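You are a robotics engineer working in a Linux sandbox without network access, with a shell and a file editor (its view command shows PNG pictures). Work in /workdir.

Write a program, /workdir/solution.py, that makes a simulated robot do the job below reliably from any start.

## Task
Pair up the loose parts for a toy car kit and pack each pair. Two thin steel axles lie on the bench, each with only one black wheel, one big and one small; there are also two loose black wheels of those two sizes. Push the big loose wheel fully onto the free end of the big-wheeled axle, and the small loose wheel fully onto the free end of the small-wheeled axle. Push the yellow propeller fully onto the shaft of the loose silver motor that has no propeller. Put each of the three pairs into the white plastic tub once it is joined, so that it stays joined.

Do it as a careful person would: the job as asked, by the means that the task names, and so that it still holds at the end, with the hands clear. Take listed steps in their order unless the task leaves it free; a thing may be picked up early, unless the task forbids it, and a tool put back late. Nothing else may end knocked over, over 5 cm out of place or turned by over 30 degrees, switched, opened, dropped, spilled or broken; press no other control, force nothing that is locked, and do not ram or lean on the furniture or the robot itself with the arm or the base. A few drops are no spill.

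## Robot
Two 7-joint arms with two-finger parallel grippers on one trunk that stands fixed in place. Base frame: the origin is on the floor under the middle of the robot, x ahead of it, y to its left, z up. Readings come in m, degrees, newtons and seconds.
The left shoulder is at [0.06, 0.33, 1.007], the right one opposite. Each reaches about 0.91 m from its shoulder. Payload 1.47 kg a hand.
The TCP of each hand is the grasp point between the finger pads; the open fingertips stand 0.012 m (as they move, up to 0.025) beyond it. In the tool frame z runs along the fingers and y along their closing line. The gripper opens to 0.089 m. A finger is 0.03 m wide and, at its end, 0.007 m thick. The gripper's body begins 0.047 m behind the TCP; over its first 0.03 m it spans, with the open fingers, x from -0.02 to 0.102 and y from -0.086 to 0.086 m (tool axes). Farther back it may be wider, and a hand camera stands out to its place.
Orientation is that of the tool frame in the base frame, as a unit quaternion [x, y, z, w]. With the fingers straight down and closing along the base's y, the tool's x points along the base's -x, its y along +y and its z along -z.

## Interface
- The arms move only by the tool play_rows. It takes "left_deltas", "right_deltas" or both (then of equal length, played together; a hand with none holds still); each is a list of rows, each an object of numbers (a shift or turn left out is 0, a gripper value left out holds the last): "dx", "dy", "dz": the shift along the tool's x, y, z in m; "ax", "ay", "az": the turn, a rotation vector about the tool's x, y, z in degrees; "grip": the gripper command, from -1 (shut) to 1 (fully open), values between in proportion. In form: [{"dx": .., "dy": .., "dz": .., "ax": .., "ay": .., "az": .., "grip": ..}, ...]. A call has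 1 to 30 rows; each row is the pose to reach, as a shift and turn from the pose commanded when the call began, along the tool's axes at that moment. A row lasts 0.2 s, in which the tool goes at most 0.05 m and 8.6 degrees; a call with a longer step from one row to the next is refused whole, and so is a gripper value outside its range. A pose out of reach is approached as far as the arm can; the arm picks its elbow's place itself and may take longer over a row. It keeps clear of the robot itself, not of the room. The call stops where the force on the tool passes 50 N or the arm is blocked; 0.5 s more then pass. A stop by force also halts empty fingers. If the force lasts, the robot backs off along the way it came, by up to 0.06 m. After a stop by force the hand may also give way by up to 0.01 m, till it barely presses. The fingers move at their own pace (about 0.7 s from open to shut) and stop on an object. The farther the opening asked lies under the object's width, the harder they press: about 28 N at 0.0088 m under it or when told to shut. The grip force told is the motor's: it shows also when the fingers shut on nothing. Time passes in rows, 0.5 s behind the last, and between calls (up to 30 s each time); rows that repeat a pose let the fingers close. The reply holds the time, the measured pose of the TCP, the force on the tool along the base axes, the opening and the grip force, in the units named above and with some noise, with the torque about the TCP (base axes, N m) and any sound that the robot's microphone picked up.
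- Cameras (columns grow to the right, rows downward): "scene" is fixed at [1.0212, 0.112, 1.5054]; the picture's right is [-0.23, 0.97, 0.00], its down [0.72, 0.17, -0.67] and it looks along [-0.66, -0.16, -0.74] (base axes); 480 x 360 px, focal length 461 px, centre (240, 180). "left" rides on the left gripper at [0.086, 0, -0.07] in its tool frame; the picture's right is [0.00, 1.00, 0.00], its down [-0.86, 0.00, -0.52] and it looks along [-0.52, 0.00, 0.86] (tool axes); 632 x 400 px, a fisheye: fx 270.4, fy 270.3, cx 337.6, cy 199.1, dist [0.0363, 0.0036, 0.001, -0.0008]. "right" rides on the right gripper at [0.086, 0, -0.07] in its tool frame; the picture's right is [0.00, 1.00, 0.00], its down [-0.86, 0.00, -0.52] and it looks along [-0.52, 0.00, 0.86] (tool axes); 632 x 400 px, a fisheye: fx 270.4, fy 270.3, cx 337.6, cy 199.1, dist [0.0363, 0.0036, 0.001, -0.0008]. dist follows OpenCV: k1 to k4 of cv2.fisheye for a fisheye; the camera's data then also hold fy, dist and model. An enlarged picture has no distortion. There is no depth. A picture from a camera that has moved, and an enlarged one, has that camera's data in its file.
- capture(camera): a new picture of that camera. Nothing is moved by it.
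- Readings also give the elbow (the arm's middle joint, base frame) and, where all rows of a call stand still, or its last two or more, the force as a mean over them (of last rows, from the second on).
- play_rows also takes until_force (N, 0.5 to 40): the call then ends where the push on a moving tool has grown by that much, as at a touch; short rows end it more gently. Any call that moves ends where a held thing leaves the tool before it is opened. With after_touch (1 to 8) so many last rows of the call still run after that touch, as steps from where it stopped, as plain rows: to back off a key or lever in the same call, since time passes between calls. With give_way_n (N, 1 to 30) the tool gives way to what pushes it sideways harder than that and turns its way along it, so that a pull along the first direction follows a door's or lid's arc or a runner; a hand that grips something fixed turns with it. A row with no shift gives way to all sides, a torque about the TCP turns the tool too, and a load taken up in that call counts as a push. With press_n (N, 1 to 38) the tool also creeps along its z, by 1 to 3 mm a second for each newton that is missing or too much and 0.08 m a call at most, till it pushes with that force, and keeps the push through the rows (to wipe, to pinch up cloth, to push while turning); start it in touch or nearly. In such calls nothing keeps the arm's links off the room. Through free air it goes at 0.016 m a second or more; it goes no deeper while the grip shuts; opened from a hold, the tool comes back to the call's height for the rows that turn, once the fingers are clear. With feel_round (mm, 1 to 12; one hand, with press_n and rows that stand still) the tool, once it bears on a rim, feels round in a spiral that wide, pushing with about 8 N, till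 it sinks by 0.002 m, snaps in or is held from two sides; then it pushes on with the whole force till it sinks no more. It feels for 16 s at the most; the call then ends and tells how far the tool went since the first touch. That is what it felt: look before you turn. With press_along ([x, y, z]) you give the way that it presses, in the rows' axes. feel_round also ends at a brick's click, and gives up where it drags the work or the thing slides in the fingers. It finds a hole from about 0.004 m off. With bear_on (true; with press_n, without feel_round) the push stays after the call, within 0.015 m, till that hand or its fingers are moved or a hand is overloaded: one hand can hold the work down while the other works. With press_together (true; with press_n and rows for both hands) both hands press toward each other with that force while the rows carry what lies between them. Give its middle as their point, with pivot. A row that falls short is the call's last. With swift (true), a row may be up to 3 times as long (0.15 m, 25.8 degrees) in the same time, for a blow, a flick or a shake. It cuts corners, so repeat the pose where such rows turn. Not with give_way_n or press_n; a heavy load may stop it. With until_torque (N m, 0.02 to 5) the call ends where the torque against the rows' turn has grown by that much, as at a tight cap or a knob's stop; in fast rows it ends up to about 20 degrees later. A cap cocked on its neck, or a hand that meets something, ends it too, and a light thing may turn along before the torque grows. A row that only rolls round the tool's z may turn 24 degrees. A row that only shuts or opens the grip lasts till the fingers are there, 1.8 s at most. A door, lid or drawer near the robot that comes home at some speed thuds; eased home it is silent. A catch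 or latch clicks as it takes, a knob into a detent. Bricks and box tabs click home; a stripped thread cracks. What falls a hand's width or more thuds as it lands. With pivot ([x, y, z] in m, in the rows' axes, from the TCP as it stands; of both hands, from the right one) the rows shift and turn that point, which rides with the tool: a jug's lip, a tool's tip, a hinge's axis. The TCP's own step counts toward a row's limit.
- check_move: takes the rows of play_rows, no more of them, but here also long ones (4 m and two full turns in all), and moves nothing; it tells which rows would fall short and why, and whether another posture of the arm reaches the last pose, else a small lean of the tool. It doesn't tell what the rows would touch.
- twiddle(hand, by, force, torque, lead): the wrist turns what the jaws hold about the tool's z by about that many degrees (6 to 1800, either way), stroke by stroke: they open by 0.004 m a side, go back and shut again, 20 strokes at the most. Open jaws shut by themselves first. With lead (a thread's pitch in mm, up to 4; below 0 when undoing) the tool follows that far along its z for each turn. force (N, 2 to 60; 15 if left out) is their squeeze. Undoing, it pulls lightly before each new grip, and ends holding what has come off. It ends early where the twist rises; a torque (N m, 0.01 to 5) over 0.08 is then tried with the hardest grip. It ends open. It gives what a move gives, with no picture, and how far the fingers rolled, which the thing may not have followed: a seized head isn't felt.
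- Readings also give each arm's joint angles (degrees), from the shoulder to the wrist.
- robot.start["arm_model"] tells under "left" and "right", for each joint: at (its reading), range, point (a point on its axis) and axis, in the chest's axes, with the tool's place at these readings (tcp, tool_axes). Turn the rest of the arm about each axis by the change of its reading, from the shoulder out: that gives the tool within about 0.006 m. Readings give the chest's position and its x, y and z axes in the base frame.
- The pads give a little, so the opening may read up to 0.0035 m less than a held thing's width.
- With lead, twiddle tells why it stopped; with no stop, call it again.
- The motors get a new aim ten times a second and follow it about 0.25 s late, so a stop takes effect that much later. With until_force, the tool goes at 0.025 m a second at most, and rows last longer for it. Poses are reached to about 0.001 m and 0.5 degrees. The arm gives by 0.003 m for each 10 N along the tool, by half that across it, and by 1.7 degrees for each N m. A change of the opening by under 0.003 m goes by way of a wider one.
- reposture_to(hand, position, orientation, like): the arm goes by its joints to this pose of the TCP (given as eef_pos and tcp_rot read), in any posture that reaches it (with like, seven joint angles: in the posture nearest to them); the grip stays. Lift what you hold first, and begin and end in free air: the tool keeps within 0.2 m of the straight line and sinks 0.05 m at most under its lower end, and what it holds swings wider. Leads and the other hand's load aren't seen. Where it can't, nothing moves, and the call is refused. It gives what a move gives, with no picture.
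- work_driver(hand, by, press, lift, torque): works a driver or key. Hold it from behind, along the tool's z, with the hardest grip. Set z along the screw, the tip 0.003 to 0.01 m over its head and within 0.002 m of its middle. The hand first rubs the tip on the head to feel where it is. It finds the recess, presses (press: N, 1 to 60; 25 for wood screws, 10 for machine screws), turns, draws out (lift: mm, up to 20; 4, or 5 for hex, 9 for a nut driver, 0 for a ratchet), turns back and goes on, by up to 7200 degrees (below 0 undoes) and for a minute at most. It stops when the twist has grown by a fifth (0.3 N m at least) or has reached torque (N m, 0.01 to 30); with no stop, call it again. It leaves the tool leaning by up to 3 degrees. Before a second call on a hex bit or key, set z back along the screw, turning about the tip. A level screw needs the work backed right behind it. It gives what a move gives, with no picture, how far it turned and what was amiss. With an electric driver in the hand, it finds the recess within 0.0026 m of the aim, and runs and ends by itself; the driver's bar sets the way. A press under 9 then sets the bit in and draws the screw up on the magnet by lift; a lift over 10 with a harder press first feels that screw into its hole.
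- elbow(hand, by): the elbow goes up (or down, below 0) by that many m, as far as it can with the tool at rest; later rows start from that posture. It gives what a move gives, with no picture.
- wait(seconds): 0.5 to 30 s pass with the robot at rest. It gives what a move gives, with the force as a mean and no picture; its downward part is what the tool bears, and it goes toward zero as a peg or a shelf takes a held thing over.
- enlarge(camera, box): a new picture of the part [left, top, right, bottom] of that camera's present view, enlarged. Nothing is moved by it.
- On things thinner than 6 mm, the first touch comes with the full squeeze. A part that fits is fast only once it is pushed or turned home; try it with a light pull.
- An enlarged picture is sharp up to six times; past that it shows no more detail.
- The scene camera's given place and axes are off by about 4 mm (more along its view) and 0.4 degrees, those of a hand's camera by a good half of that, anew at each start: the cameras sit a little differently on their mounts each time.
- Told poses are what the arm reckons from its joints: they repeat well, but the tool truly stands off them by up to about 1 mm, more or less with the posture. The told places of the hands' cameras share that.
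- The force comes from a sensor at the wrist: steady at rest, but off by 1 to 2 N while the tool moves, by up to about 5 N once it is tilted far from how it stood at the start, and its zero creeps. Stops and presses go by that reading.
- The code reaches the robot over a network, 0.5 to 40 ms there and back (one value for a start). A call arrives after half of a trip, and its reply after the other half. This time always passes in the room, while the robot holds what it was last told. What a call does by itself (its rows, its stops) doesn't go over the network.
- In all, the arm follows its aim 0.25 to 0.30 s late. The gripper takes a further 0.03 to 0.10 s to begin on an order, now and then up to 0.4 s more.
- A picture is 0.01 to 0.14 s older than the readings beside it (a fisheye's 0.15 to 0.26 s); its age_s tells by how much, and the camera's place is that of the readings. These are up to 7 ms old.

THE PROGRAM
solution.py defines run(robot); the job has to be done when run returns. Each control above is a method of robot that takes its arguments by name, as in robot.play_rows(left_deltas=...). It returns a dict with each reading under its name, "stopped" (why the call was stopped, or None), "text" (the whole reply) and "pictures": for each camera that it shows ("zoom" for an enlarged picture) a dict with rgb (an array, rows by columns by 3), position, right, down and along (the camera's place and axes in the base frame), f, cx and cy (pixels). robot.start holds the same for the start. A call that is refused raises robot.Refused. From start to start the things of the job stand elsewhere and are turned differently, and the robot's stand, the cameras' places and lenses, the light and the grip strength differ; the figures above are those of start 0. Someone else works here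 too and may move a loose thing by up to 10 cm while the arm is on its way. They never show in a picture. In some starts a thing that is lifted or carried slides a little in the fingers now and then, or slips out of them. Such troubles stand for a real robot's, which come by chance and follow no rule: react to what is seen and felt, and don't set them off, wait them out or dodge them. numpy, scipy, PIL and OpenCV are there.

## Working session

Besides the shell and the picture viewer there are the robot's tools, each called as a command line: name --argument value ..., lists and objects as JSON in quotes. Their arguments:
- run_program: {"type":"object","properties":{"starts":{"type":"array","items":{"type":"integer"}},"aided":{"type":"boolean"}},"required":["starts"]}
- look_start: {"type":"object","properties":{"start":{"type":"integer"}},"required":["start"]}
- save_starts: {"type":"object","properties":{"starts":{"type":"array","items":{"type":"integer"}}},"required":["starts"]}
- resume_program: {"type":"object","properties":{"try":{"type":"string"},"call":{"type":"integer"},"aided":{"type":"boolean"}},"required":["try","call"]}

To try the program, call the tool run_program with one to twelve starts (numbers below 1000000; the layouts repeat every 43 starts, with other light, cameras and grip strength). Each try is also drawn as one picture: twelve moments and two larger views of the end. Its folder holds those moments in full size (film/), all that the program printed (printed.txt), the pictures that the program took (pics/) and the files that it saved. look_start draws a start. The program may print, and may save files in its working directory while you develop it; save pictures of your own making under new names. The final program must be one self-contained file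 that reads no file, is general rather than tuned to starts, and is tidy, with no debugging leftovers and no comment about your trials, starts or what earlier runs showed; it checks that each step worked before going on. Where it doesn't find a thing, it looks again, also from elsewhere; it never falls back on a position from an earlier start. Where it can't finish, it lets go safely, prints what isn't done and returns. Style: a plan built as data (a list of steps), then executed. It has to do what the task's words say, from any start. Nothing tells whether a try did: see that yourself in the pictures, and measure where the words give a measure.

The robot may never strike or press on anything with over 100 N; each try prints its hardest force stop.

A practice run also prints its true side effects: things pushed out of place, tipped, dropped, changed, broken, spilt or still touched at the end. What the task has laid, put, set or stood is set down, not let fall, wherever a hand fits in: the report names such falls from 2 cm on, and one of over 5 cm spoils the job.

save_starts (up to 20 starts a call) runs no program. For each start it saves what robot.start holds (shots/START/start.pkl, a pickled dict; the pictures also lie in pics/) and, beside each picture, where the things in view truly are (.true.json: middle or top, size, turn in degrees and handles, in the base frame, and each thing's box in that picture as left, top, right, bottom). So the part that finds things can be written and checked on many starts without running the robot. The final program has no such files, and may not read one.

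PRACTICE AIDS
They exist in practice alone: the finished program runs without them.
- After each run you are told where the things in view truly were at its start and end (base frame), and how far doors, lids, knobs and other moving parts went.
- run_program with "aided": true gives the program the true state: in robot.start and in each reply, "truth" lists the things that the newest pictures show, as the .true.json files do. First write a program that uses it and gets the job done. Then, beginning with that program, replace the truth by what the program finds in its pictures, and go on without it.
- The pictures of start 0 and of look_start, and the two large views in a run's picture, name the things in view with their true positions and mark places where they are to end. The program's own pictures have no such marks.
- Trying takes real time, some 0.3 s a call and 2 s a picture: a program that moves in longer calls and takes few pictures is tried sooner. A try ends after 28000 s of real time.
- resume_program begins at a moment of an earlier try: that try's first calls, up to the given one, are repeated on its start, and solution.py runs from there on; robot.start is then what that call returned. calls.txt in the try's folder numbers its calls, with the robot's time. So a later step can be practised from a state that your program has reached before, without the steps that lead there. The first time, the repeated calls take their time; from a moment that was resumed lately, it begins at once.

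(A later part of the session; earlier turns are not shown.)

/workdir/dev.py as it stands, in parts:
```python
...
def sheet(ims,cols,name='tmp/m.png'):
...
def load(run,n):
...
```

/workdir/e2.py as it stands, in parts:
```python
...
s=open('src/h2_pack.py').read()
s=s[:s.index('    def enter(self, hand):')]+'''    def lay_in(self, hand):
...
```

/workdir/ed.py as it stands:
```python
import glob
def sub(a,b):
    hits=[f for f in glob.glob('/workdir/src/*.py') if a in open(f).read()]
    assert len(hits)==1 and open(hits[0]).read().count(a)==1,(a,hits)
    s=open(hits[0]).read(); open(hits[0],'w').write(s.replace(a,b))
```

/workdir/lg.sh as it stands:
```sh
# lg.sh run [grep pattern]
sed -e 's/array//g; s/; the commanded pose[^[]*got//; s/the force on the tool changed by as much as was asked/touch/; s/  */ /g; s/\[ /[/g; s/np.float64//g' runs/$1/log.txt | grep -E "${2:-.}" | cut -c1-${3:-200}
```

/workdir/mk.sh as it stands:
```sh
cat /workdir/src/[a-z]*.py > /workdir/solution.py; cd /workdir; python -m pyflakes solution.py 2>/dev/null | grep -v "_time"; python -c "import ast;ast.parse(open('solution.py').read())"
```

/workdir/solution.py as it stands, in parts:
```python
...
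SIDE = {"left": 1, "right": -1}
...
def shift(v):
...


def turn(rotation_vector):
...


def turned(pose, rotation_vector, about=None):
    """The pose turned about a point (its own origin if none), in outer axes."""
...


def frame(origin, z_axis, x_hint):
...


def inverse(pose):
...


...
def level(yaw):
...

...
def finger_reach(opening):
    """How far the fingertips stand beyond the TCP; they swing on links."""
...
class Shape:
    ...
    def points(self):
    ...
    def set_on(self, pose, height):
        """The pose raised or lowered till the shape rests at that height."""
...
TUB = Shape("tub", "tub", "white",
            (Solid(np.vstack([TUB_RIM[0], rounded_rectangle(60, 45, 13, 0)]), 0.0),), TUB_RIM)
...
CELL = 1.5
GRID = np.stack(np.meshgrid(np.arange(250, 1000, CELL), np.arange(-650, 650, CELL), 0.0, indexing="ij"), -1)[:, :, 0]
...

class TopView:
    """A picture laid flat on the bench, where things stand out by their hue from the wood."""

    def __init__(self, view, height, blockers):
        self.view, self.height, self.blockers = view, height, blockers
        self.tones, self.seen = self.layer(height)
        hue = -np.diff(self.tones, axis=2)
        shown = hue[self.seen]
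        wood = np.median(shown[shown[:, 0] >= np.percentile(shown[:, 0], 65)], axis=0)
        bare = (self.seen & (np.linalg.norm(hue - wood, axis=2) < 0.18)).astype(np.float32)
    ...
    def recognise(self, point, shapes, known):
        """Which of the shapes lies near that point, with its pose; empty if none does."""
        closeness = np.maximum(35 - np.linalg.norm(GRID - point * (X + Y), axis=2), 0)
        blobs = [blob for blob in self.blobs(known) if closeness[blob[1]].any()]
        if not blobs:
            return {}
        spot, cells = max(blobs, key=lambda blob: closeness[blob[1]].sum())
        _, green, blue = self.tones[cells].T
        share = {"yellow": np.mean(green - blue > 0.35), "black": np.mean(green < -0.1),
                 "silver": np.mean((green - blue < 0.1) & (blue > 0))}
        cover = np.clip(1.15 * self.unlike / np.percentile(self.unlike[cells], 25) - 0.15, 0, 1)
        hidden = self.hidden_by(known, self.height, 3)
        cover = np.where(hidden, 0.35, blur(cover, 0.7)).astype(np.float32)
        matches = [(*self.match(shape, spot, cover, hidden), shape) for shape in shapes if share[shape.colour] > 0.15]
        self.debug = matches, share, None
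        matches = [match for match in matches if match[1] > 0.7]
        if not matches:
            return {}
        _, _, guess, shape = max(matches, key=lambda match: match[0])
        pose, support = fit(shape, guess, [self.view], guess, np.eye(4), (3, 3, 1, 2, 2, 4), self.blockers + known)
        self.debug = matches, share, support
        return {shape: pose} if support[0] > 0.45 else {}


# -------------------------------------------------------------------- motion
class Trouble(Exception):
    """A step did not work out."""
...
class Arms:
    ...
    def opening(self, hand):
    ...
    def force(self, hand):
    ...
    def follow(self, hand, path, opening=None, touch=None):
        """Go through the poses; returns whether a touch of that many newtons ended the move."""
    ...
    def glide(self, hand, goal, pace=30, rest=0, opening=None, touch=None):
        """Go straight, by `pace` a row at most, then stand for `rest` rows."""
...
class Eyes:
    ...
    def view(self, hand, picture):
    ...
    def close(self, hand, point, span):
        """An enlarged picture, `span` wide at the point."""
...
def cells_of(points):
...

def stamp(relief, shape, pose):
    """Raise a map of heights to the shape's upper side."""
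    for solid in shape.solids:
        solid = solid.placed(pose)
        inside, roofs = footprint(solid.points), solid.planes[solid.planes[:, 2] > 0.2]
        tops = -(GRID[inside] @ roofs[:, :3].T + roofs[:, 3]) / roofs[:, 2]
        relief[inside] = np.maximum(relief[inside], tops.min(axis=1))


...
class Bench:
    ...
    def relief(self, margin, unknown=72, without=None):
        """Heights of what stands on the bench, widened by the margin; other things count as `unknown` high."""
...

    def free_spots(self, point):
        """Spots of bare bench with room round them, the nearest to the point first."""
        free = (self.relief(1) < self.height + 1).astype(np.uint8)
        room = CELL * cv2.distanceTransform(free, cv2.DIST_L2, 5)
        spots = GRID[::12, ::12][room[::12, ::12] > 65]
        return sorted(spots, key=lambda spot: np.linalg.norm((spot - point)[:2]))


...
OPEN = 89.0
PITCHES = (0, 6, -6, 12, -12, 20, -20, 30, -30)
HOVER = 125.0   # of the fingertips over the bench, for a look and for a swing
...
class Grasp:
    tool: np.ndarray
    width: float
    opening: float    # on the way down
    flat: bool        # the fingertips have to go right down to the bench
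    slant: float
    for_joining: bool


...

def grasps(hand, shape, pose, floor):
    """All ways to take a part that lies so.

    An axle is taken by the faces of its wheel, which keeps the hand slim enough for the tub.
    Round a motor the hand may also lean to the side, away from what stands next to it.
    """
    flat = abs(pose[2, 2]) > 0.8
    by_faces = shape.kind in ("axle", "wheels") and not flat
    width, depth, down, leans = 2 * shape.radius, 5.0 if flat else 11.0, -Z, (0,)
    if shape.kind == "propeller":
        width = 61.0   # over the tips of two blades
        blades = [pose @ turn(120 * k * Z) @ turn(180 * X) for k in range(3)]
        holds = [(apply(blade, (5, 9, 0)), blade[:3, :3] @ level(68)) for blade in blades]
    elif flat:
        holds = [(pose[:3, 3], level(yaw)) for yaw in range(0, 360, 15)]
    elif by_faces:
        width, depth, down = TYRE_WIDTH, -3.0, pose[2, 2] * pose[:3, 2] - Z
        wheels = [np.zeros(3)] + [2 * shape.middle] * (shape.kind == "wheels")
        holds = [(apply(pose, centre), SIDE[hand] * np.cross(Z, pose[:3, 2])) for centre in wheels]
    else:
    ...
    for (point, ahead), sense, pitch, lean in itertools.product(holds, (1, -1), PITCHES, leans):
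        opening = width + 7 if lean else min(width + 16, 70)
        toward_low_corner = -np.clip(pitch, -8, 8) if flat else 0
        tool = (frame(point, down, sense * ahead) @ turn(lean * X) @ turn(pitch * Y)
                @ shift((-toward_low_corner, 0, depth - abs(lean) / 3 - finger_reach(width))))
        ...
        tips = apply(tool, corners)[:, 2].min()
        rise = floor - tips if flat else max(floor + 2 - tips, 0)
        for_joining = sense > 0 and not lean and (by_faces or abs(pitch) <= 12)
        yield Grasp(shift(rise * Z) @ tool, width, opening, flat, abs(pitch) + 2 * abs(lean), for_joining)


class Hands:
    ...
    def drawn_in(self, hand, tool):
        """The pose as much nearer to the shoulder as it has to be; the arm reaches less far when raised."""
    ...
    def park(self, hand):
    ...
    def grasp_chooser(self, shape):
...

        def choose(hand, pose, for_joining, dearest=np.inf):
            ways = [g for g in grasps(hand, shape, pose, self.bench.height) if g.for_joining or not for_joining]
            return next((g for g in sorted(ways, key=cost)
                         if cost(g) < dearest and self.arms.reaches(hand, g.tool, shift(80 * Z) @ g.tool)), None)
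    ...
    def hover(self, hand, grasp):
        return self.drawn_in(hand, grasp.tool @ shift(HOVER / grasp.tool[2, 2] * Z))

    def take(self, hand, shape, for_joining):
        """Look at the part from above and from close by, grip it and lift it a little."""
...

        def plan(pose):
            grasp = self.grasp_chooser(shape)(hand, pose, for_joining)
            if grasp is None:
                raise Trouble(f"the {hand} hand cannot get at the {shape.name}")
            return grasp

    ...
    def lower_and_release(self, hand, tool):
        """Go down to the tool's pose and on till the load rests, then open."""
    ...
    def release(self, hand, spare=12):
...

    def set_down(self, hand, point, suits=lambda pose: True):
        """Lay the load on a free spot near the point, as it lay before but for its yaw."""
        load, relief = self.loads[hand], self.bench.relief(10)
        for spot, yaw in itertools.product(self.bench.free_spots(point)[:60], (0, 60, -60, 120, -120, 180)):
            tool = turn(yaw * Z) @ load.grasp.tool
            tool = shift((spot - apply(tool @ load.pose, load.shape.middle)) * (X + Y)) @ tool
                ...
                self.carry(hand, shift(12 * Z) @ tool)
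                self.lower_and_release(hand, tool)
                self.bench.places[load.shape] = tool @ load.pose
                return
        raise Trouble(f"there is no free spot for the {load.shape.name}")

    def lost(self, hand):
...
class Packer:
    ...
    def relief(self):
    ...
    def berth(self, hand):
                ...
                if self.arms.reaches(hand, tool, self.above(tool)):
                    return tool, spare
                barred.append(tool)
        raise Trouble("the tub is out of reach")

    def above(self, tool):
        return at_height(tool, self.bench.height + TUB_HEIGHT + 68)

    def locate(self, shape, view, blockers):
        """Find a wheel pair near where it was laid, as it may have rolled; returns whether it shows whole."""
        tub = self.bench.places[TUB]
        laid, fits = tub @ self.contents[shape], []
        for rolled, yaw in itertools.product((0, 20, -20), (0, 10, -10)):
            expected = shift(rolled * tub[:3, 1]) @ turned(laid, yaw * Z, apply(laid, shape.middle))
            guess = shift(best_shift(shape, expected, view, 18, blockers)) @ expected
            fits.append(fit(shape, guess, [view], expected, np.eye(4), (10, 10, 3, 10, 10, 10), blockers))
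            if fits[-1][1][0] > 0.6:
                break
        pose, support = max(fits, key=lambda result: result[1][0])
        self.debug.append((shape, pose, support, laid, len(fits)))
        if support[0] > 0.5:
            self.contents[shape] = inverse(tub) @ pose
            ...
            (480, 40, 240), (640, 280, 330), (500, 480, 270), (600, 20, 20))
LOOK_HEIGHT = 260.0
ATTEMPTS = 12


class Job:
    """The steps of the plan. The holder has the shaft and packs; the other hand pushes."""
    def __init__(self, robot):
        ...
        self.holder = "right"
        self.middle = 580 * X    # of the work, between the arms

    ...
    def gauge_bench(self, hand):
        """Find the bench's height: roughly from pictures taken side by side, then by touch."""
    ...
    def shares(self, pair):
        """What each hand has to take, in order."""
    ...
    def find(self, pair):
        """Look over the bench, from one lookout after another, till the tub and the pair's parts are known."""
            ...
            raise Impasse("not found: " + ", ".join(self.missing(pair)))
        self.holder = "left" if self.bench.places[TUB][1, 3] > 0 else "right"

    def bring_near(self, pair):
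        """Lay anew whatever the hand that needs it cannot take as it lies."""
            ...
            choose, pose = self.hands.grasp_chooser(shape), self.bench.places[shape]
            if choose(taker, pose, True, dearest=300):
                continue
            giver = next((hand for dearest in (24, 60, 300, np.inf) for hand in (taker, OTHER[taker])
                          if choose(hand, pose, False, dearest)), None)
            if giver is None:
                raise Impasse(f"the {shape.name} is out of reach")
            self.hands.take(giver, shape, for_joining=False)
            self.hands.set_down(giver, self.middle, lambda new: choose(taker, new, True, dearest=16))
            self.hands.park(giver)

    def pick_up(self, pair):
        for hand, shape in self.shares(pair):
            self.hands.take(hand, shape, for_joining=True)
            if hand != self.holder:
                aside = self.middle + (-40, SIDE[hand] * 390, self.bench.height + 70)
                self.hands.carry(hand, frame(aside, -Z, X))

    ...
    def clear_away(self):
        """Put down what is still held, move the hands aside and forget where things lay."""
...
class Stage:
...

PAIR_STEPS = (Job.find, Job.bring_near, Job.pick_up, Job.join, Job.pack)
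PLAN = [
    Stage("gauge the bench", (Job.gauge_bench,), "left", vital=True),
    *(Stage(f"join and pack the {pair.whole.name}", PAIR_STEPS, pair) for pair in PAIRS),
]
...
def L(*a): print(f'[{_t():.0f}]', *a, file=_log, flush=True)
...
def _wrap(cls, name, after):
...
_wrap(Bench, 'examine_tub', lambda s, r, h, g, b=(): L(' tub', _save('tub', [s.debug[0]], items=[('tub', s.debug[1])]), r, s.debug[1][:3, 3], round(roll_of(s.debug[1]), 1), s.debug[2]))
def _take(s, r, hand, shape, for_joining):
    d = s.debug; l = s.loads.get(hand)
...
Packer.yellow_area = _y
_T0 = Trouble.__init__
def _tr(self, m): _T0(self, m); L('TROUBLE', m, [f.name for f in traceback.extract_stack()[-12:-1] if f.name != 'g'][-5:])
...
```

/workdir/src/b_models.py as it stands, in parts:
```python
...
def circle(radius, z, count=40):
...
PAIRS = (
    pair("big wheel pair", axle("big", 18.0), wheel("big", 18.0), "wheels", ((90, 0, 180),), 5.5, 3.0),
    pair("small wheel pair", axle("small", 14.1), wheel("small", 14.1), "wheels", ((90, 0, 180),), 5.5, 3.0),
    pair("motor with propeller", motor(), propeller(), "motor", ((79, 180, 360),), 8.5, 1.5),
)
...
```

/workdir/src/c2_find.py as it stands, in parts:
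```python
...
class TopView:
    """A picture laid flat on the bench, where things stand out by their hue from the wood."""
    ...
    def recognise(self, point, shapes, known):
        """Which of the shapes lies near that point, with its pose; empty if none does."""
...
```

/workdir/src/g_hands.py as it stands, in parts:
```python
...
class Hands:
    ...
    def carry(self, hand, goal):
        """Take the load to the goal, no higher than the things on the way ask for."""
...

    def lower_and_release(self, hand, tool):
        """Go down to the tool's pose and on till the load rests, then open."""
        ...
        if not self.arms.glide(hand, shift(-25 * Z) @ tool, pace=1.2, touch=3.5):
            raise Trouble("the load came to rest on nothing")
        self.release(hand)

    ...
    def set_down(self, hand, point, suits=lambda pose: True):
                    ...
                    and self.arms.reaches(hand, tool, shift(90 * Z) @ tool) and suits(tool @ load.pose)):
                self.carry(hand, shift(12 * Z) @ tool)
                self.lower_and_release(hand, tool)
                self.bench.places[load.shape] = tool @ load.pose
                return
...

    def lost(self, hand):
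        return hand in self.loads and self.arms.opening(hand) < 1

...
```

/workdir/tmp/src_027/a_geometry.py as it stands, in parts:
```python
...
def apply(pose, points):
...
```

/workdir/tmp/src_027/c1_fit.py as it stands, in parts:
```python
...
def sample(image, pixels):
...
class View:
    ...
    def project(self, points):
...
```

View /workdir/tmp/m.png

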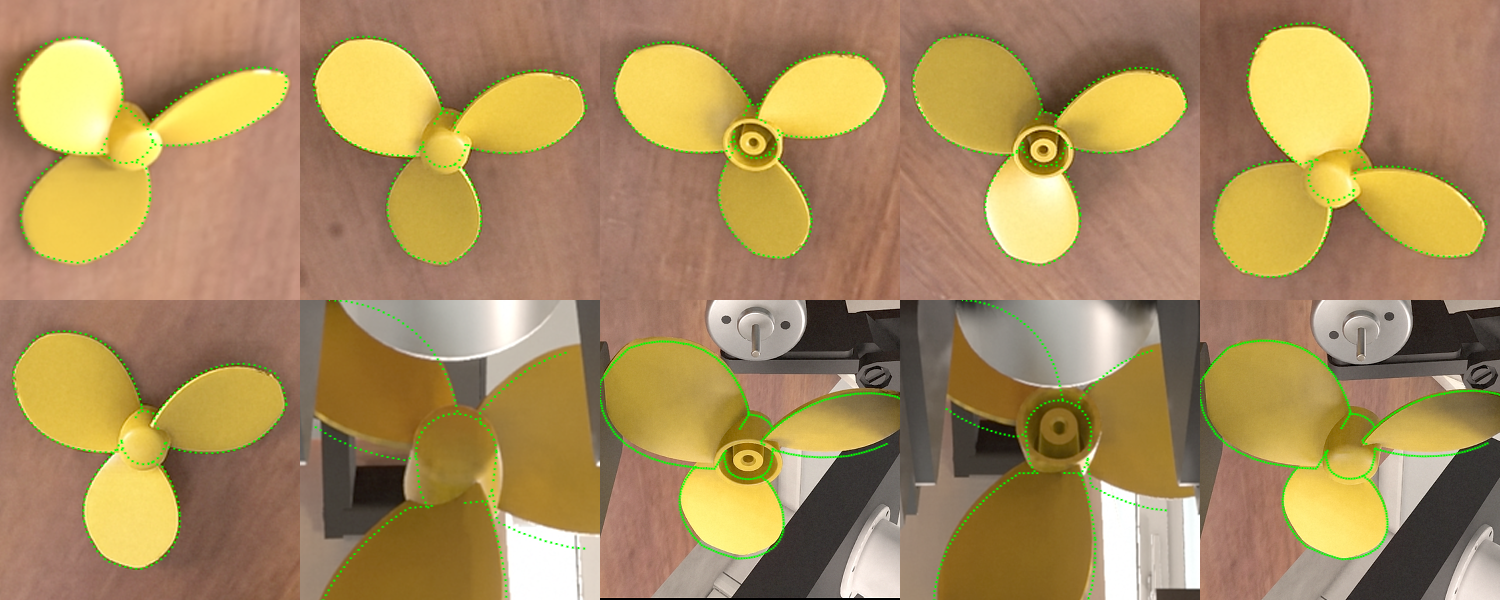

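```bash
cd /workdir && python - <<'E'
from dev import *
import re
res=[]
for f in sorted(glob.glob('runs/0[23][0-9]_start*/log.txt')):
    run=f.split('/')[1]
    if int(run[:3])<24: continue
    for m in re.finditer(r"see d(\d+) .*?\[\('propeller', array",open(f).read()):
        d=load(run,int(m[1])); v=d['views'][0]
        if d['items']: p=d['items'][0][1]
        else:
            r=TopView(v,d['height'],d['bl']).recognise(d['point'],[PAIRS[2].hub],[])
            if not r: continue
            p=r[PAIRS[2].hub]
        pts=np.vstack([circle(r,-4.8) for r in (1.5,2.5,3.5)])
        t=sample(v.tones[...,0],v.project(apply(p,pts))[None])[0]
        res.append((round(float(np.percentile(t,85)-np.percentile(t,15)),2),run[4:],int(m[1])))
res.sort(); print(len(res)); print([r[0] for r in res[:-22]]); print(res[-22:])
E
ls runs/032_start41/film | head -20
```

```text
124
[0.01, 0.01, 0.02, 0.04, 0.06, 0.06, 0.06, 0.07, 0.08, 0.08, 0.08, 0.08, 0.09, 0.09, 0.09, 0.09, 0.1, 0.1, 0.1, 0.1, 0.1, 0.11, 0.11, 0.11, 0.11, 0.11, 0.11, 0.11, 0.11, 0.11, 0.11, 0.11, 0.12, 0.12, 0.12, 0.12, 0.12, 0.12, 0.12, 0.12, 0.12, 0.12, 0.13, 0.13, 0.13, 0.13, 0.14, 0.14, 0.15, 0.15, 0.15, 0.15, 0.15, 0.15, 0.15, 0.15, 0.15, 0.16, 0.16, 0.16, 0.16, 0.16, 0.16, 0.16, 0.16, 0.16, 0.16, 0.17, 0.17, 0.17, 0.17, 0.17, 0.17, 0.17, 0.17, 0.17, 0.17, 0.17, 0.17, 0.17, 0.17, 0.18, 0.18, 0.18, 0.18, 0.18, 0.18, 0.18, 0.18, 0.18, 0.18, 0.18, 0.19, 0.19, 0.2, 0.2, 0.2, 0.2, 0.2, 0.21, 0.22, 0.23]
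[(0.23, 'start28', 39), (0.23, 'start30', 36), (0.24, 'start28', 32), (0.24, 'start28', 35), (0.24, 'start28', 39), (0.24, 'start28', 49), (0.25, 'start28', 59), (0.26, 'start28', 45), (0.27, 'start28', 49), (0.33, 'start39', 25), (0.68, 'start41', 29), (0.73, 'start41', 60), (0.74, 'start41', 57), (0.76, 'start41', 34), (0.76, 'start41', 63), (0.77, 'start41', 75), (0.78, 'start41', 45), (0.82, 'start41', 78), (0.85, 'start41', 37), (0.87, 'start41', 31), (0.89, 'start41', 48), (0.9, 'start41', 66)]
00_0s.png
01_56s.png
02_95s.png
03_157s.png
04_251s.png
05_350s.png
06_542s.png
07_712s.png
08_880s.png
09_1087s.png
10_1273s.png
11_1495s.png
```

View /workdir/runs/032_start41/film.png

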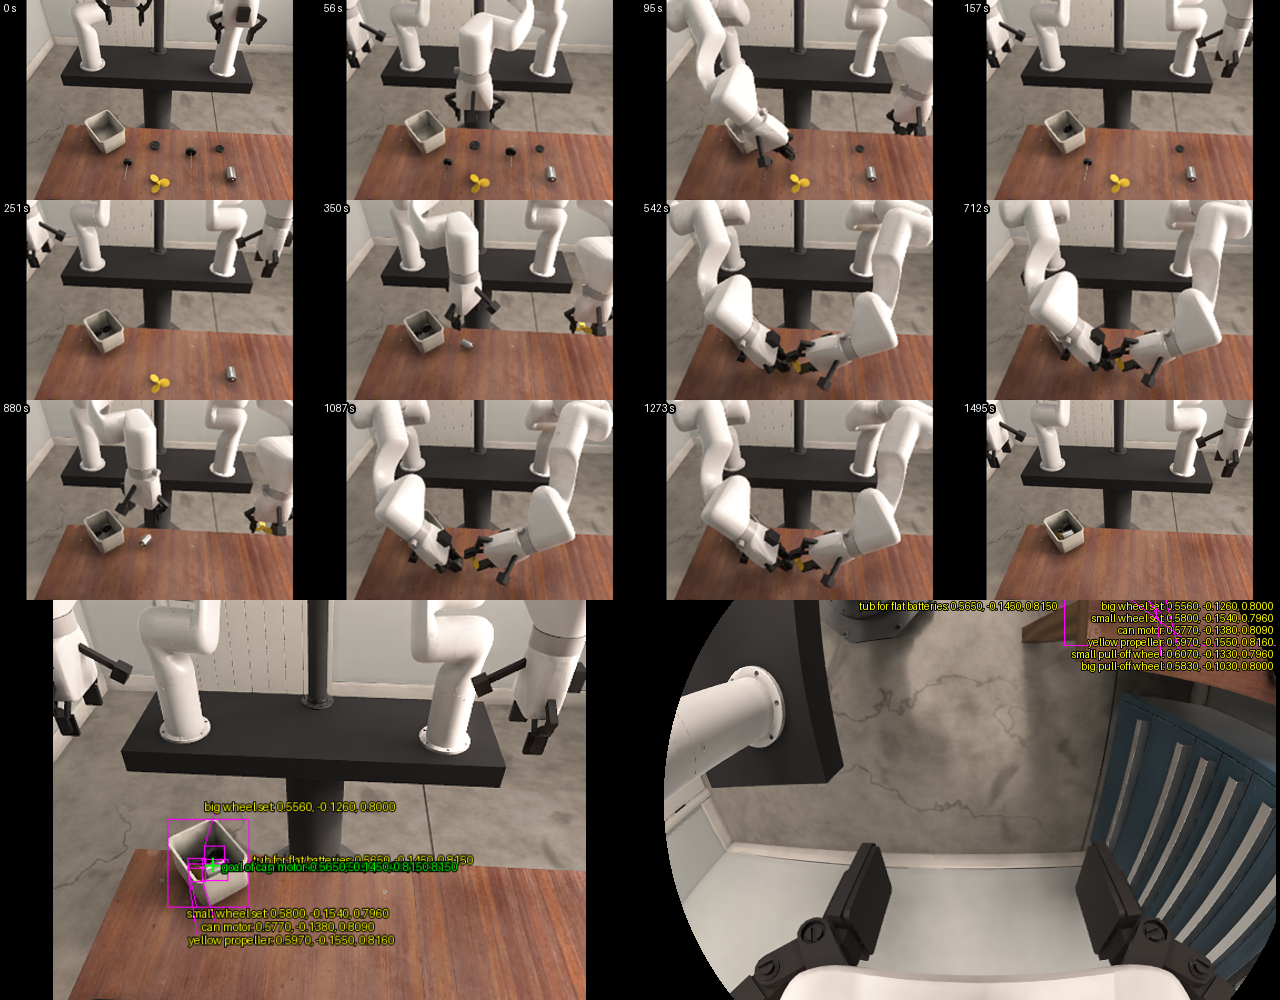

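```bash
cd /workdir && cp -r src tmp/src_032 && cat > e10.py <<'E'
from ed import sub
# seeing the face
sub('''class TopView:
''','''def shows_socket(view, pose):
    """Whether a propeller's hub shows its shaded socket where this pose has the smooth nose."""
    face = np.vstack([circle(radius, -4.8) for radius in (1.5, 2.5, 3.5)])
    dark, bright = np.percentile(sample(view.tones[..., 0], view.project(apply(pose, face))[None]), (15, 85))
    return bright - dark > 0.45


class TopView:
''')
sub('''        self.debug = matches, share, support
''','''        self.debug = matches, share, support
        if shape.kind == "propeller" and shows_socket(self.view, pose):
            pose = pose @ turn(180 * X)
''')
# grasps by purpose
sub('''    slant: float
    for_joining: bool''','''    slant: float
    purposes: set     # of "moving", "joining" and "turning"''')
sub('''def grasps(hand, shape, pose, floor):''','''def hole_up(shape, pose):
    return shape.kind == "propeller" and pose[2, 2] > 0


def grasps(hand, shape, pose, floor):''')
sub('''blades = [pose @ turn(120 * k * Z) @ turn(180 * X) for k in range(3)]''','''blades = [frame(pose[:3, 3], Z, pose[:3, :3] @ level(120 * k)) for k in range(3)]''')
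sub('''        for_joining = sense > 0 and not lean and (by_faces or abs(pitch) <= 12)
        yield Grasp(shift(rise * Z) @ tool, width, opening, flat, abs(pitch) + 2 * abs(lean), for_joining)
''','''        purposes = {"moving"}
        if sense > 0 and not lean and (by_faces or abs(pitch) <= 12) and not hole_up(shape, pose):
            purposes.add("joining")
        if sense > 0 and pitch == min(PITCHES) and hole_up(shape, pose):
            purposes.add("turning")
        yield Grasp(shift(rise * Z) @ tool, width, opening, flat, abs(pitch) + 2 * abs(lean), purposes)
''')
sub('20, -20, 30, -30)','20, -20, 30, -34)')
sub('''        def choose(hand, pose, for_joining, dearest=np.inf):
            ways = [g for g in grasps(hand, shape, pose, self.bench.height) if g.for_joining or not for_joining]
''','''        def choose(hand, pose, purpose, dearest=np.inf):
            ways = [g for g in grasps(hand, shape, pose, self.bench.height) if purpose in g.purposes]
''')
sub('''        return self.drawn_in(hand, grasp.tool @ shift(HOVER / grasp.tool[2, 2] * Z))
''','''        """A pose for a look from above; it doesn't follow a grasp's slant where that would lower the camera."""
        tool = grasp.tool if grasp.tool[2, 0] > -0.25 else frame(grasp.tool[:3, 3], -Z, grasp.tool[:3, 0])
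        return self.drawn_in(hand, tool @ shift(HOVER / tool[2, 2] * Z))
''')
sub('def take(self, hand, shape, for_joining):','def take(self, hand, shape, purpose):')
sub('(hand, pose, for_joining)\n','(hand, pose, purpose)\n')
sub('def _take(s, r, hand, shape, for_joining):','def _take(s, r, hand, shape, purpose):')
sub('''    def set_down(self, hand, point, suits=lambda pose: True):
        """Lay the load on a free spot near the point, as it lay before but for its yaw."""
''','''    def come_over_spot(self, hand, point, attitude, suits=lambda pose: True):
        """Carry the load just over a free spot near the point, at any yaw; returns the pose that sets it there."""
''')
sub('tool = turn(yaw * Z) @ load.grasp.tool','tool = turn(yaw * Z) @ attitude')
sub('''                self.lower_and_release(hand, tool)
                self.bench.places[load.shape] = tool @ load.pose
                return
        raise Trouble(f"there is no free spot for the {load.shape.name}")
''','''                return tool
        raise Trouble(f"there is no free spot for the {load.shape.name}")

    def set_down(self, hand, point, suits=lambda pose: True):
        """Lay the load on a free spot near the point, as it lay before but for its yaw."""
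        load = self.loads[hand]
        tool = self.come_over_spot(hand, point, load.grasp.tool, suits)
        self.lower_and_release(hand, tool)
        self.bench.places[load.shape] = tool @ load.pose

    def tip_over(self, hand, point):
        """Stand the held propeller on its free blade and lean it on, till it settles on its other face."""
        load = self.loads[hand]
        tool = self.come_over_spot(hand, point, load.grasp.tool @ turn(100 * Y))
        foot = min(apply(tool @ load.pose, load.shape.points), key=lambda p: p[2])
        arc = [turned(tool, lean * tool[:3, 1], foot) @ turn(-(lean + lean ** 2 / 110) * Y) for lean in range(0, 44, 3)]
        if not self.arms.glide(hand, tool, pace=2, touch=4):
            self.arms.follow(hand, arc, touch=8)
        self.release(hand, OPEN)
''')
sub('''            if choose(taker, pose, True, dearest=300):''','''            purpose, easy = ("turning", 160) if hole_up(shape, pose) else ("joining", 16)
            if choose(taker, pose, purpose, dearest=300):''')
sub('if choose(hand, pose, False, dearest))','if choose(hand, pose, "moving", dearest))')
sub('take(giver, shape, for_joining=False)','take(giver, shape, "moving")')
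sub('''choose(taker, new, True, dearest=16))
            self.hands.park(giver)
''','''choose(taker, new, purpose, dearest=easy))
            self.hands.park(giver)

    def turn_hole_down(self, pair):
        """A part is taken from above, so its hole has to face the bench."""
        for hand, shape in self.shares(pair):
            if hole_up(shape, self.bench.places[shape]):
                self.hands.take(hand, shape, "turning")
                self.hands.tip_over(hand, self.middle + SIDE[hand] * 170 * Y)
                self.hands.park(hand)
                self.find(pair)
                if hole_up(shape, self.bench.places[shape]):
                    raise Trouble(f"the {shape.name} still lies with its hole up")
                self.bring_near(pair)
''')
sub('take(hand, shape, for_joining=True)','take(hand, shape, "joining")')
sub('Job.bring_near, Job.pick_up','Job.bring_near, Job.turn_hole_down, Job.pick_up')
E
python e10.py; sh mk.sh; cat >> solution.py <<'E'
PLAN[1:] = [Stage("test", PAIR_STEPS[:-1], PAIRS[2])]
ATTEMPTS = 3
E
python - <<'E'
from dev import *
S=PAIRS[2].hub; p=S.set_on(np.eye(4),0)
for g in grasps('left',S,p,0):
    if 'turning' in g.purposes:
        q=apply(inverse(g.tool)@p,S.points); print(finger_reach(61),q[np.argsort(q[:,1])[[0,2,-3,-1]]]); break
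E
awk '$2>300 && $2<312' runs/032_start41/calls.txt
```

```text
21.123611092058617 [[ 11.34 -30.54  13.42]
 [ 13.88 -30.49  11.82]
 [  6.2   30.88  21.23]
 [  7.87  31.65  18.53]]
195 301.7 s play_rows
196 302.7 s play_rows
197 303.9 s play_rows
198 304.6 s play_rows
199 307.2 s reposture_to
200 309.4 s play_rows
201 310.1 s play_rows
202 310.9 s play_rows
203 311.6 s play_rows
```

resume_program --try "032_start41" --call 203 --aided true

```text
start 41: the program ran to its end; ended at 555 s after 169 calls; force stops 0; side effects: motor is still touched; picture: runs/033_start41/film.png
truly, at the start (base frame, m): big wheel set middle [0.648, 0.15, 0.798], turned -90.0 degrees; tub for flat batteries middle [0.568, -0.14, 0.815], turned -138.0 degrees; small wheel set middle [0.697, -0.05, 0.794], turned -90.0 degrees; can motor middle [0.687, 0.27, 0.794], turned -90.0 degrees; small pull-off wheel middle [0.59, 0.25, 0.785], turned -90.0 degrees; big pull-off wheel middle [0.59, 0.03, 0.785], turned -90.0 degrees
truly, at the end (base frame, m): big wheel set middle [0.559, -0.129, 0.8], turned -50.0 degrees; tub for flat batteries middle [0.565, -0.145, 0.815], turned -139.0 degrees; small wheel set middle [0.582, -0.153, 0.796], turned -48.0 degrees; can motor middle [0.68, -0.002, 0.824], turned -176.0 degrees; yellow propeller middle [0.676, 0.022, 0.836], turned -10.0 degrees; small pull-off wheel middle [0.607, -0.13, 0.796], turned -48.0 degrees; red switch rocker middle [0.84, 0.135, 0.793], turned to -12.0 degrees (shut -12.0, open 12.0); red rocker switch middle [0.842, 0.135, 0.787], turned -75.0 degrees; battery test key middle [0.91, 0.11, 0.811], slid to -0.0 (shut 0.0, open 0.003); battery tester middle [0.93, 0.07, 0.795],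 turned -90.0 degrees; kitchen scale tare button middle [0.829, -0.24, 0.799], slid to -0.0 (shut 0.0, open 0.002); kitchen scale middle [0.915, -0.185, 0.789], turned -90.0 degrees; old block battery middle [1.029, 0.012, 0.788], turned -59.0 degrees; block battery middle [1.038, 0.088, 0.788], turned -98.0 degrees; block battery middle [1.031, 0.129, 0.788], turned -76.0 degrees
truly, parts that move: front car wheels turns from 0 (shut) to 360 (open) degrees: -0.1 at the start, -0.1 to -0.1 on the way, -0.1 at the end; rear car wheels turns from 0 (shut) to 360 (open) degrees: -0.1 at the start, -0.1 to -0.1 on the way, -0.1 at the end; pink car propeller turns from 0 (shut) to 360 (open) degrees: -0 at the start, -0 to -0 on the way, -0 at the end; red switch rocker turns from -12 (shut) to 12 (open) degrees: -12 at the start, -12 to -12 on the way, -12 at the end; battery test key slides from 0 (shut) to 3 (open) mm: -0 at the start, -0 to -0 on the way, -0 at the end; kitchen scale tare button slides from 0 (shut) to 2 (open) mm: -0 at the start, -0 to -0 on the way, -0 at the end; wired switch rocker turns from -12 (shut) to 12 (open) degrees: -12 at the start, -12 to -12 on the way, -12 at the end
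test: stopped in row 1 (right hand): the held thing left the tool; the commanded pose is now the measured one
All three pairs are joined and lie in the tub.
```

```bash
cd /workdir && sh lg.sh 033_start41 "propeller'|take|TROUBLE|call|press|set down|descend" 200 | head -40
```

```text
[344] see d003 [649. 122.] [('propeller', ([645. , 123.9, 787.7]), ([0., -0., 1.]))] [0.85] [('propeller', 1127, 0.99)]
[365] see d005 [645. 124.] [('propeller', ([646.8, 122. , 786.9]), ([0.01, 0.02, 1. ]))] [0.82] [('propeller', 1156, 0.99)]
[376] take left propeller None w 61.2 bench 779.8 (34, ([0.1 , 0.82]), ([0.19, -1.26, 23.33]))
[399] see d006 [609. 253.] [('propeller', ([605.1, 252. , 786.1]), ([-0. , 0.03, -1. ]))] [0.78] [('propeller', 1137, 0.99)]
[412] see d007 [605. 252.] [('propeller', ([603.9, 250. , 785.1]), ([-0.02, -0.04, -1. ]))] [0.78] [('propeller', 1133, 0.98)]
[423] take left propeller None w 61.2 bench 779.8 (0, ([0.93, -0.37]), ([-10.46, -1.26, 14.11]))
[442] take right motor None w 27.2 bench 779.8 (0, ([0.49, 0.87]), ([-0.28, 0. , 15.24]))
[448] call play_rows stopped in row 1 (right hand): the held thing left the tool; the commanded pose is now the measured one None
[448] TROUBLE stopped in row 1 (right hand): the held thing left the tool; the commanded pose is now the measured one ['join', 'meet', 'carry', 'glide', 'follow']
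[458] set down left [582.4 317.5 801.3]
[476] see d010 [578. 327.] [('propeller', ([575.1, 324.1, 785.7]), ([0. , 0.03, -1. ]))] [0.81] [('propeller', 1163, 0.98)]
[493] see d013 [575. 324.] [('propeller', ([574.1, 321.7, 786.4]), ([-0.01, 0.03, -1. ]))] [0.8] [('propeller', 1159, 0.98)]
[504] take left propeller None w 61.2 bench 779.8 (0, ([0.9 , -0.44]), ([-10.11, -1.26, 13.83]))
[523] take right motor None w 27.2 bench 779.8 (0, ([0.02, -1. ]), ([0.64, 0. , 14.76]))
[544] call play_rows stopped in row 7 (left hand): touch snap
[546] press True [(-0.0, -6.2), (2.6, -6.2)] ['snap']
```

```bash
cd /workdir && sh mk.sh; cat > tmp/x5.py <<'E'
def run(robot):
    global hole_up
    job = Job(robot); job.gauge_bench("left"); P = PAIRS[2]; h = job.hands
    hole_up = lambda s, p: s.kind == "propeller"
    rel = h.release; n = []
    def release(hand, spare=12):
        L('release', job.arms.pose(hand)[:3, 3], job.arms.pose(hand)[:3, 2], job.arms.force(hand), job.arms.opening(hand), job.arms.state['stopped'])
        v = job.eyes.close(hand, apply(job.arms.pose(hand), (-10, 0, 25)), 130); n.append(1)
        cv2.imwrite(f'tip{len(n)}.png', v.rgb[..., ::-1])
        rel(hand, spare)
    h.release = release
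    for k in range(6):
        try:
            job.find(P); h.take("left", P.hub, "turning"); h.tip_over("left", job.middle + 170 * Y); h.park("left")
        except Trouble as t:
            job.clear_away()
    job.find(P)
E
cat tmp/x5.py >> solution.py
```

```text
(no output)
```

resume_program --try "032_start41" --call 203 --aided true

```text
start 41: the program crashed; ended at 751 s after 325 calls; force stops 0; side effects: propeller tipped; propeller on the floor; picture: runs/034_start41/film.png
truly, at the start (base frame, m): big wheel set middle [0.648, 0.15, 0.798], turned -90.0 degrees; tub for flat batteries middle [0.568, -0.14, 0.815], turned -138.0 degrees; small wheel set middle [0.697, -0.05, 0.794], turned -90.0 degrees; can motor middle [0.687, 0.27, 0.794], turned -90.0 degrees; small pull-off wheel middle [0.59, 0.25, 0.785], turned -90.0 degrees; big pull-off wheel middle [0.59, 0.03, 0.785], turned -90.0 degrees
truly, at the end (base frame, m): big wheel set middle [0.559, -0.129, 0.8], turned -50.0 degrees; tub for flat batteries middle [0.565, -0.145, 0.815], turned -139.0 degrees; small wheel set middle [0.582, -0.153, 0.796], turned -48.0 degrees; can motor middle [0.592, 0.0, 0.794], turned -29.0 degrees; small pull-off wheel middle [0.607, -0.13, 0.796], turned -48.0 degrees; big pull-off wheel middle [0.585, -0.106, 0.8], turned -50.0 degrees
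truly, parts that move: front car wheels turns from 0 (shut) to 360 (open) degrees: -0.1 at the start, -0.1 to -0.1 on the way, -0.1 at the end; rear car wheels turns from 0 (shut) to 360 (open) degrees: -0.1 at the start, -0.1 to -0.1 on the way, -0.1 at the end; pink car propeller turns from 0 (shut) to 360 (open) degrees: -0 at the start, -0 to -0 on the way, -0 at the end; battery test key slides from 0 (shut) to 3 (open) mm: -0 at the start, -0 to -0 on the way, -0 at the end; kitchen scale tare button slides from 0 (shut) to 2 (open) mm: -0 at the start, -0 to -0 on the way, -0 at the end; red switch rocker turns from -12 (shut) to 12 (open) degrees: -12 at the start, -12 to -12 on the way, -12 at the end; wired switch rocker turns from -12 (shut) to 12 (open) degrees: -12 at the start, -12 to -12 on the way, -12 at the end; tester needle turns from 0 (shut) to 80 (open) degrees: 0 at the start, 0 to 0 on the way, 0 at the end
Traceback (most recent call last):
  File "solution.py", line 1735, in run
    job.find(P)
    ~~~~~~~~^^^
  File "solution.py", line 1538, in find
    raise Impasse("not found: " + ", ".join(self.missing(pair)))
<run_path>.Impasse: not found: propeller
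```

```bash
cd /workdir && sh lg.sh 034_start41 "propeller'|take|TROUBLE|call|release|descend" 150 | head -40; python - <<'E'
from dev import *
sheet([cv2.resize(cv2.imread(f),(330,330)) for f in sorted(glob.glob('runs/034_start41/tip*.png'))],3)
E
```

```text
[346] see d003 [649. 121.] [('propeller', ([645.1, 123.7, 787.8]), ([0., -0., 1.]))] [0.84] [('propeller', 1126, 0.99)]
[366] see d005 [645. 124.] [('propeller', ([646.3, 122. , 787.1]), ([0.01, 0.02, 1. ]))] [0.83] [('propeller', 1161, 0.99)]
[377] take left propeller None w 61.2 bench 779.8 (34, ([0.1 , 0.82]), ([-0.09, -1.26, 23.03]))
[389] release [593.4 203.2 821.8] [-0.11 -0.9 -0.42] [-0.8 0.4 1.2] 60.8 stopped in row 6 (left hand): touch
[400] see d006 [608. 209.] [('propeller', ([603.8, 208.7, 787.3]), ([-0. , 0.02, -1. ]))] [0.81] [('propeller', 1125, 0.99)]
[416] see d007 [604. 209.] [('propeller', ([604.5, 208.7, 786.9]), ([0. , -0.02, -1. ]))] [0.8] [('propeller', 1152, 0.98)]
[426] take left propeller None w 61.2 bench 779.8 (34, ([-0.26, 0.79]), ([0.8 , -1.26, 22.53]))
[440] release [592.2 199.9 819.3] [-0.6 -0.68 -0.42] [-0.2 2.4 2.1] 60.8 stopped in row 6 (left hand): touch
[450] see d008 [598. 205.] [('propeller', ([594.3, 204.8, 787.2]), ([0. , -0.02, 1. ]))] [0.82] [('propeller', 1135, 0.99)]
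[464] see d009 [594. 205.] [('propeller', ([593.2, 203.7, 786.3]), ([0.01, -0.03, 1. ]))] [0.83] [('propeller', 1164, 0.97)]
[475] take left propeller None w 61.2 bench 779.8 (34, ([0.51, -0.65]), ([0.2 , -1.26, 23.18]))
[484] release [583.8 205.7 819.4] [-0.34 -0.84 -0.42] [-0.8 2.2 2.8] 60.5 stopped in row 6 (left hand): touch
[495] see d010 [591. 213.] [('propeller', ([588. , 212.3, 787.2]), ([-0.01, 0.02, -1. ]))] [0.81] [('propeller', 1119, 0.98)]
[507] see d011 [588. 212.] [('propeller', ([587.6, 210.9, 786.3]), ([-0.01, 0.03, -1. ]))] [0.79] [('propeller', 1116, 0.99)]
[518] take left propeller None w 59.9 bench 779.8 (34, ([0.8 , -0.21]), ([0.01, -1.26, 23.18]))
[523] call play_rows stopped in row 12 (left hand): the held thing left the tool; the commanded pose is now the measured one None
[523] TROUBLE stopped in row 12 (left hand): the held thing left the tool; the commanded pose is now the measured one ['run', 'tip_over', 'come_over_s
[523] release [594.8 229.7 882.7] [-0.66 -0.28 -0.7 ] [-0.9 2.9 0.6] 0.0 stopped in row 12 (left hand): the held thing left the tool; the commanded po
[534] see d013 [589. 221.] [('propeller', ([586.3, 220. , 785.9]), ([0.01, 0.03, -1. ]))] [0.8] [('propeller', 1120, 0.98)]
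[552] see d016 [586. 220.] [('propeller', ([585.3, 219.1, 786. ]), ([-0.01, 0.03, -1. ]))] [0.82] [('propeller', 1151, 0.98)]
[563] take left propeller None w 61.2 bench 779.8 (34, ([0.45, -0.7 ]), ([0.46, -1.26, 22.62]))
[572] release [584.9 203.4 819.5] [-0.42 -0.81 -0.41] [-1.5 1. 0.4] 60.8 stopped in row 6 (left hand): touch
[582] see d017 [600. 199.] [('propeller', ([596.5, 199.3, 788. ]), ([0.01, -0.01, 1. ]))] [0.83] [('propeller', 1136, 0.99)]
[599] see d018 [596. 199.] [('propeller', ([597.5, 198.5, 787. ]), ([0. , 0.02, 1. ]))] [0.82] [('propeller', 1171, 0.99)]
[610] take left propeller None w 61.6 bench 779.8 (34, ([-0.14, 0.82]), ([0.18, -1.26, 23.1 ]))
[618] call play_rows stopped in row 22 (left hand): the held thing left the tool; the commanded pose is now the measured one thud, thud
[618] TROUBLE stopped in row 22 (left hand): the held thing left the tool; the commanded pose is now the measured one ['run', 'tip_over', 'come_over_s
[618] release [619.9 232. 888.2] [0.15 -0.87 -0.47] [-1.7 0. -0.2] 0.0 stopped in row 22 (left hand): the held thing left the tool; the commanded pose
[751] TROUBLE not found: propeller ['_run_module_as_main', '_run_code', '<module>', 'run', 'find']
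```

View /workdir/tmp/m.png

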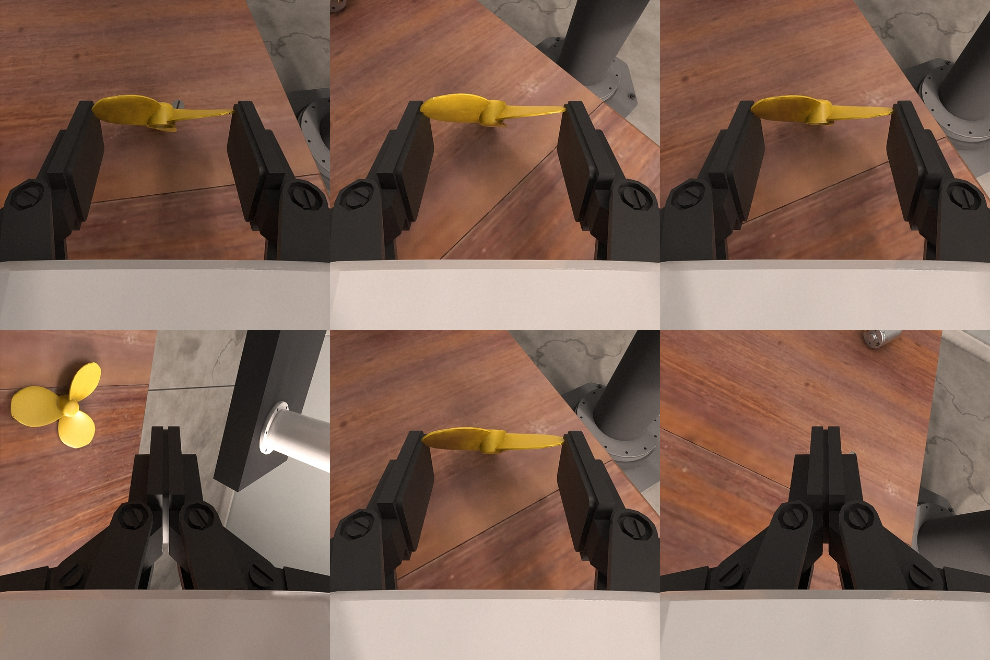

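```bash
cd /workdir && cat > e11.py <<'E'
from ed import sub
sub('''    def come_over_spot(self, hand, point, attitude, suits=lambda pose: True):
        """Carry the load just over a free spot near the point, at any yaw; returns the pose that sets it there."""
''','''    def landing(self, hand, point, attitude, suits=lambda pose: True):
        """The tool's pose, in that attitude but for its yaw, that rests the load on a free spot near the point."""
''')
sub('''                self.carry(hand, shift(12 * Z) @ tool)
                return tool
''','''                return tool
''')
sub('''        """Lay the load on a free spot near the point, as it lay before but for its yaw."""
        load = self.loads[hand]
        tool = self.come_over_spot(hand, point, load.grasp.tool, suits)
''','''        """Lay the load on a free spot near the point, the same side up as it lay before."""
        load = self.loads[hand]
        tool = self.landing(hand, point, load.grasp.tool, suits)
        self.carry(hand, shift(12 * Z) @ tool)
''')
s=open('src/g_hands.py').read()
a=s.index('    def tip_over'); b=s.index('    def lost(')
s=s[:a]+'''    def tip_over(self, hand, point):
        """Stand the held propeller on its free blade, leaning past upright, so that it tips onto its other face."""
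        tool = self.landing(hand, point, self.loads[hand].grasp.tool @ turn(100 * Y))
        self.carry(hand, frame(tool[:3, 3] + 12 * Z, -Z, tool[:3, 0]))
        self.carry(hand, shift(12 * Z) @ tool)
        self.lower_and_release(hand, tool, OPEN)

'''+s[b:]
open('src/g_hands.py','w').write(s)
sub('def lower_and_release(self, hand, tool):','def lower_and_release(self, hand, tool, spare=12):')
sub('''            raise Trouble("the load came to rest on nothing")
        self.release(hand)''','''            raise Trouble("the load came to rest on nothing")
        self.release(hand, spare)''')
sub('''    def free_spots(self, point):
        """Spots of bare bench with room round them, the nearest to the point first."""
        free = (self.relief(1) < self.height + 1).astype(np.uint8)
        room = CELL * cv2.distanceTransform(free, cv2.DIST_L2, 5)
        spots = GRID[::12, ::12][room[::12, ::12] > 65]
''','''    def roomiest(self, points):
        """The one of the points that is farthest from the bench's edge and from things foreign to the job."""
        return points[np.argmax(room_in(self.bare)[cells_of(points)])]

    def free_spots(self, point):
        """Spots of bare bench with room round them, the nearest to the point first."""
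        room = room_in(self.relief(1) < self.height + 1)
        spots = GRID[::12, ::12][room[::12, ::12] > 65]
''')
sub('''def stamp(relief, shape, pose):''','''def room_in(mask):
    return CELL * cv2.distanceTransform(mask.astype(np.uint8), cv2.DIST_L2, 5)


def stamp(relief, shape, pose):''')
sub('''        self.holder = "left" if self.bench.places[TUB][1, 3] > 0 else "right"
''','''        self.holder = "left" if self.bench.places[TUB][1, 3] > 0 else "right"
        self.middle = self.bench.roomiest(WORKPLACES)
''')
sub('self.middle = 580 * X    # of the work, between the arms','self.middle = WORKPLACES.mean(axis=0)   # of the work')
sub('LOOK_HEIGHT = 260.0\n','LOOK_HEIGHT = 260.0\nWORKPLACES = np.outer(range(520, 661, 10), X)   # where both arms reach well\n')
sub('self.middle + (-40, SIDE[hand] * 390','self.middle + (-10, SIDE[hand] * 390')
sub("_T0 = Trouble.__init__","""def _find(s, r, p):
    L('middle', s.middle); cv2.imwrite('bare.png', s.bench.bare.astype('u1') * 255)
_wrap(Job, 'find', _find)
PLAN[1:] = [Stage(x.goal, (Job.find,) + x.steps[1:], x.subject) for x in PLAN[1:]]
_T0 = Trouble.__init__""")
E
python e11.py; sh mk.sh; cat tmp/x5.py >> solution.py
```

```text
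(no output)
```

resume_program --try "032_start41" --call 203 --aided true

```text
start 41: the program ran to its end; ended at 654 s after 248 calls; force stops 0; side effects: propeller tipped; picture: runs/035_start41/film.png
truly, at the start (base frame, m): big wheel set middle [0.648, 0.15, 0.798], turned -90.0 degrees; tub for flat batteries middle [0.568, -0.14, 0.815], turned -138.0 degrees; small wheel set middle [0.697, -0.05, 0.794], turned -90.0 degrees; can motor middle [0.687, 0.27, 0.794], turned -90.0 degrees; small pull-off wheel middle [0.59, 0.25, 0.785], turned -90.0 degrees; big pull-off wheel middle [0.59, 0.03, 0.785], turned -90.0 degrees
truly, at the end (base frame, m): big wheel set middle [0.559, -0.129, 0.8], turned -50.0 degrees; tub for flat batteries middle [0.565, -0.145, 0.815], turned -139.0 degrees; small wheel set middle [0.582, -0.153, 0.796], turned -48.0 degrees; can motor middle [0.592, 0.0, 0.794], turned -29.0 degrees; small pull-off wheel middle [0.607, -0.13, 0.796], turned -48.0 degrees; big pull-off wheel middle [0.585, -0.106, 0.8], turned -50.0 degrees; yellow propeller middle [0.625, 0.149, 0.785], turned -79.0 degrees
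truly, parts that move: front car wheels turns from 0 (shut) to 360 (open) degrees: -0.1 at the start, -0.1 to -0.1 on the way, -0.1 at the end; rear car wheels turns from 0 (shut) to 360 (open) degrees: -0.1 at the start, -0.1 to -0.1 on the way, -0.1 at the end; pink car propeller turns from 0 (shut) to 360 (open) degrees: -0 at the start, -0 to -0 on the way, -0 at the end; red switch rocker turns from -12 (shut) to 12 (open) degrees: -12 at the start, -12 to -12 on the way, -12 at the end; battery test key slides from 0 (shut) to 3 (open) mm: -0 at the start, -0 to -0 on the way, -0 at the end; kitchen scale tare button slides from 0 (shut) to 2 (open) mm: -0 at the start, -0 to -0 on the way, -0 at the end; wired switch rocker turns from -12 (shut) to 12 (open) degrees: -12 at the start, -12 to -12 on the way, -12 at the end
```

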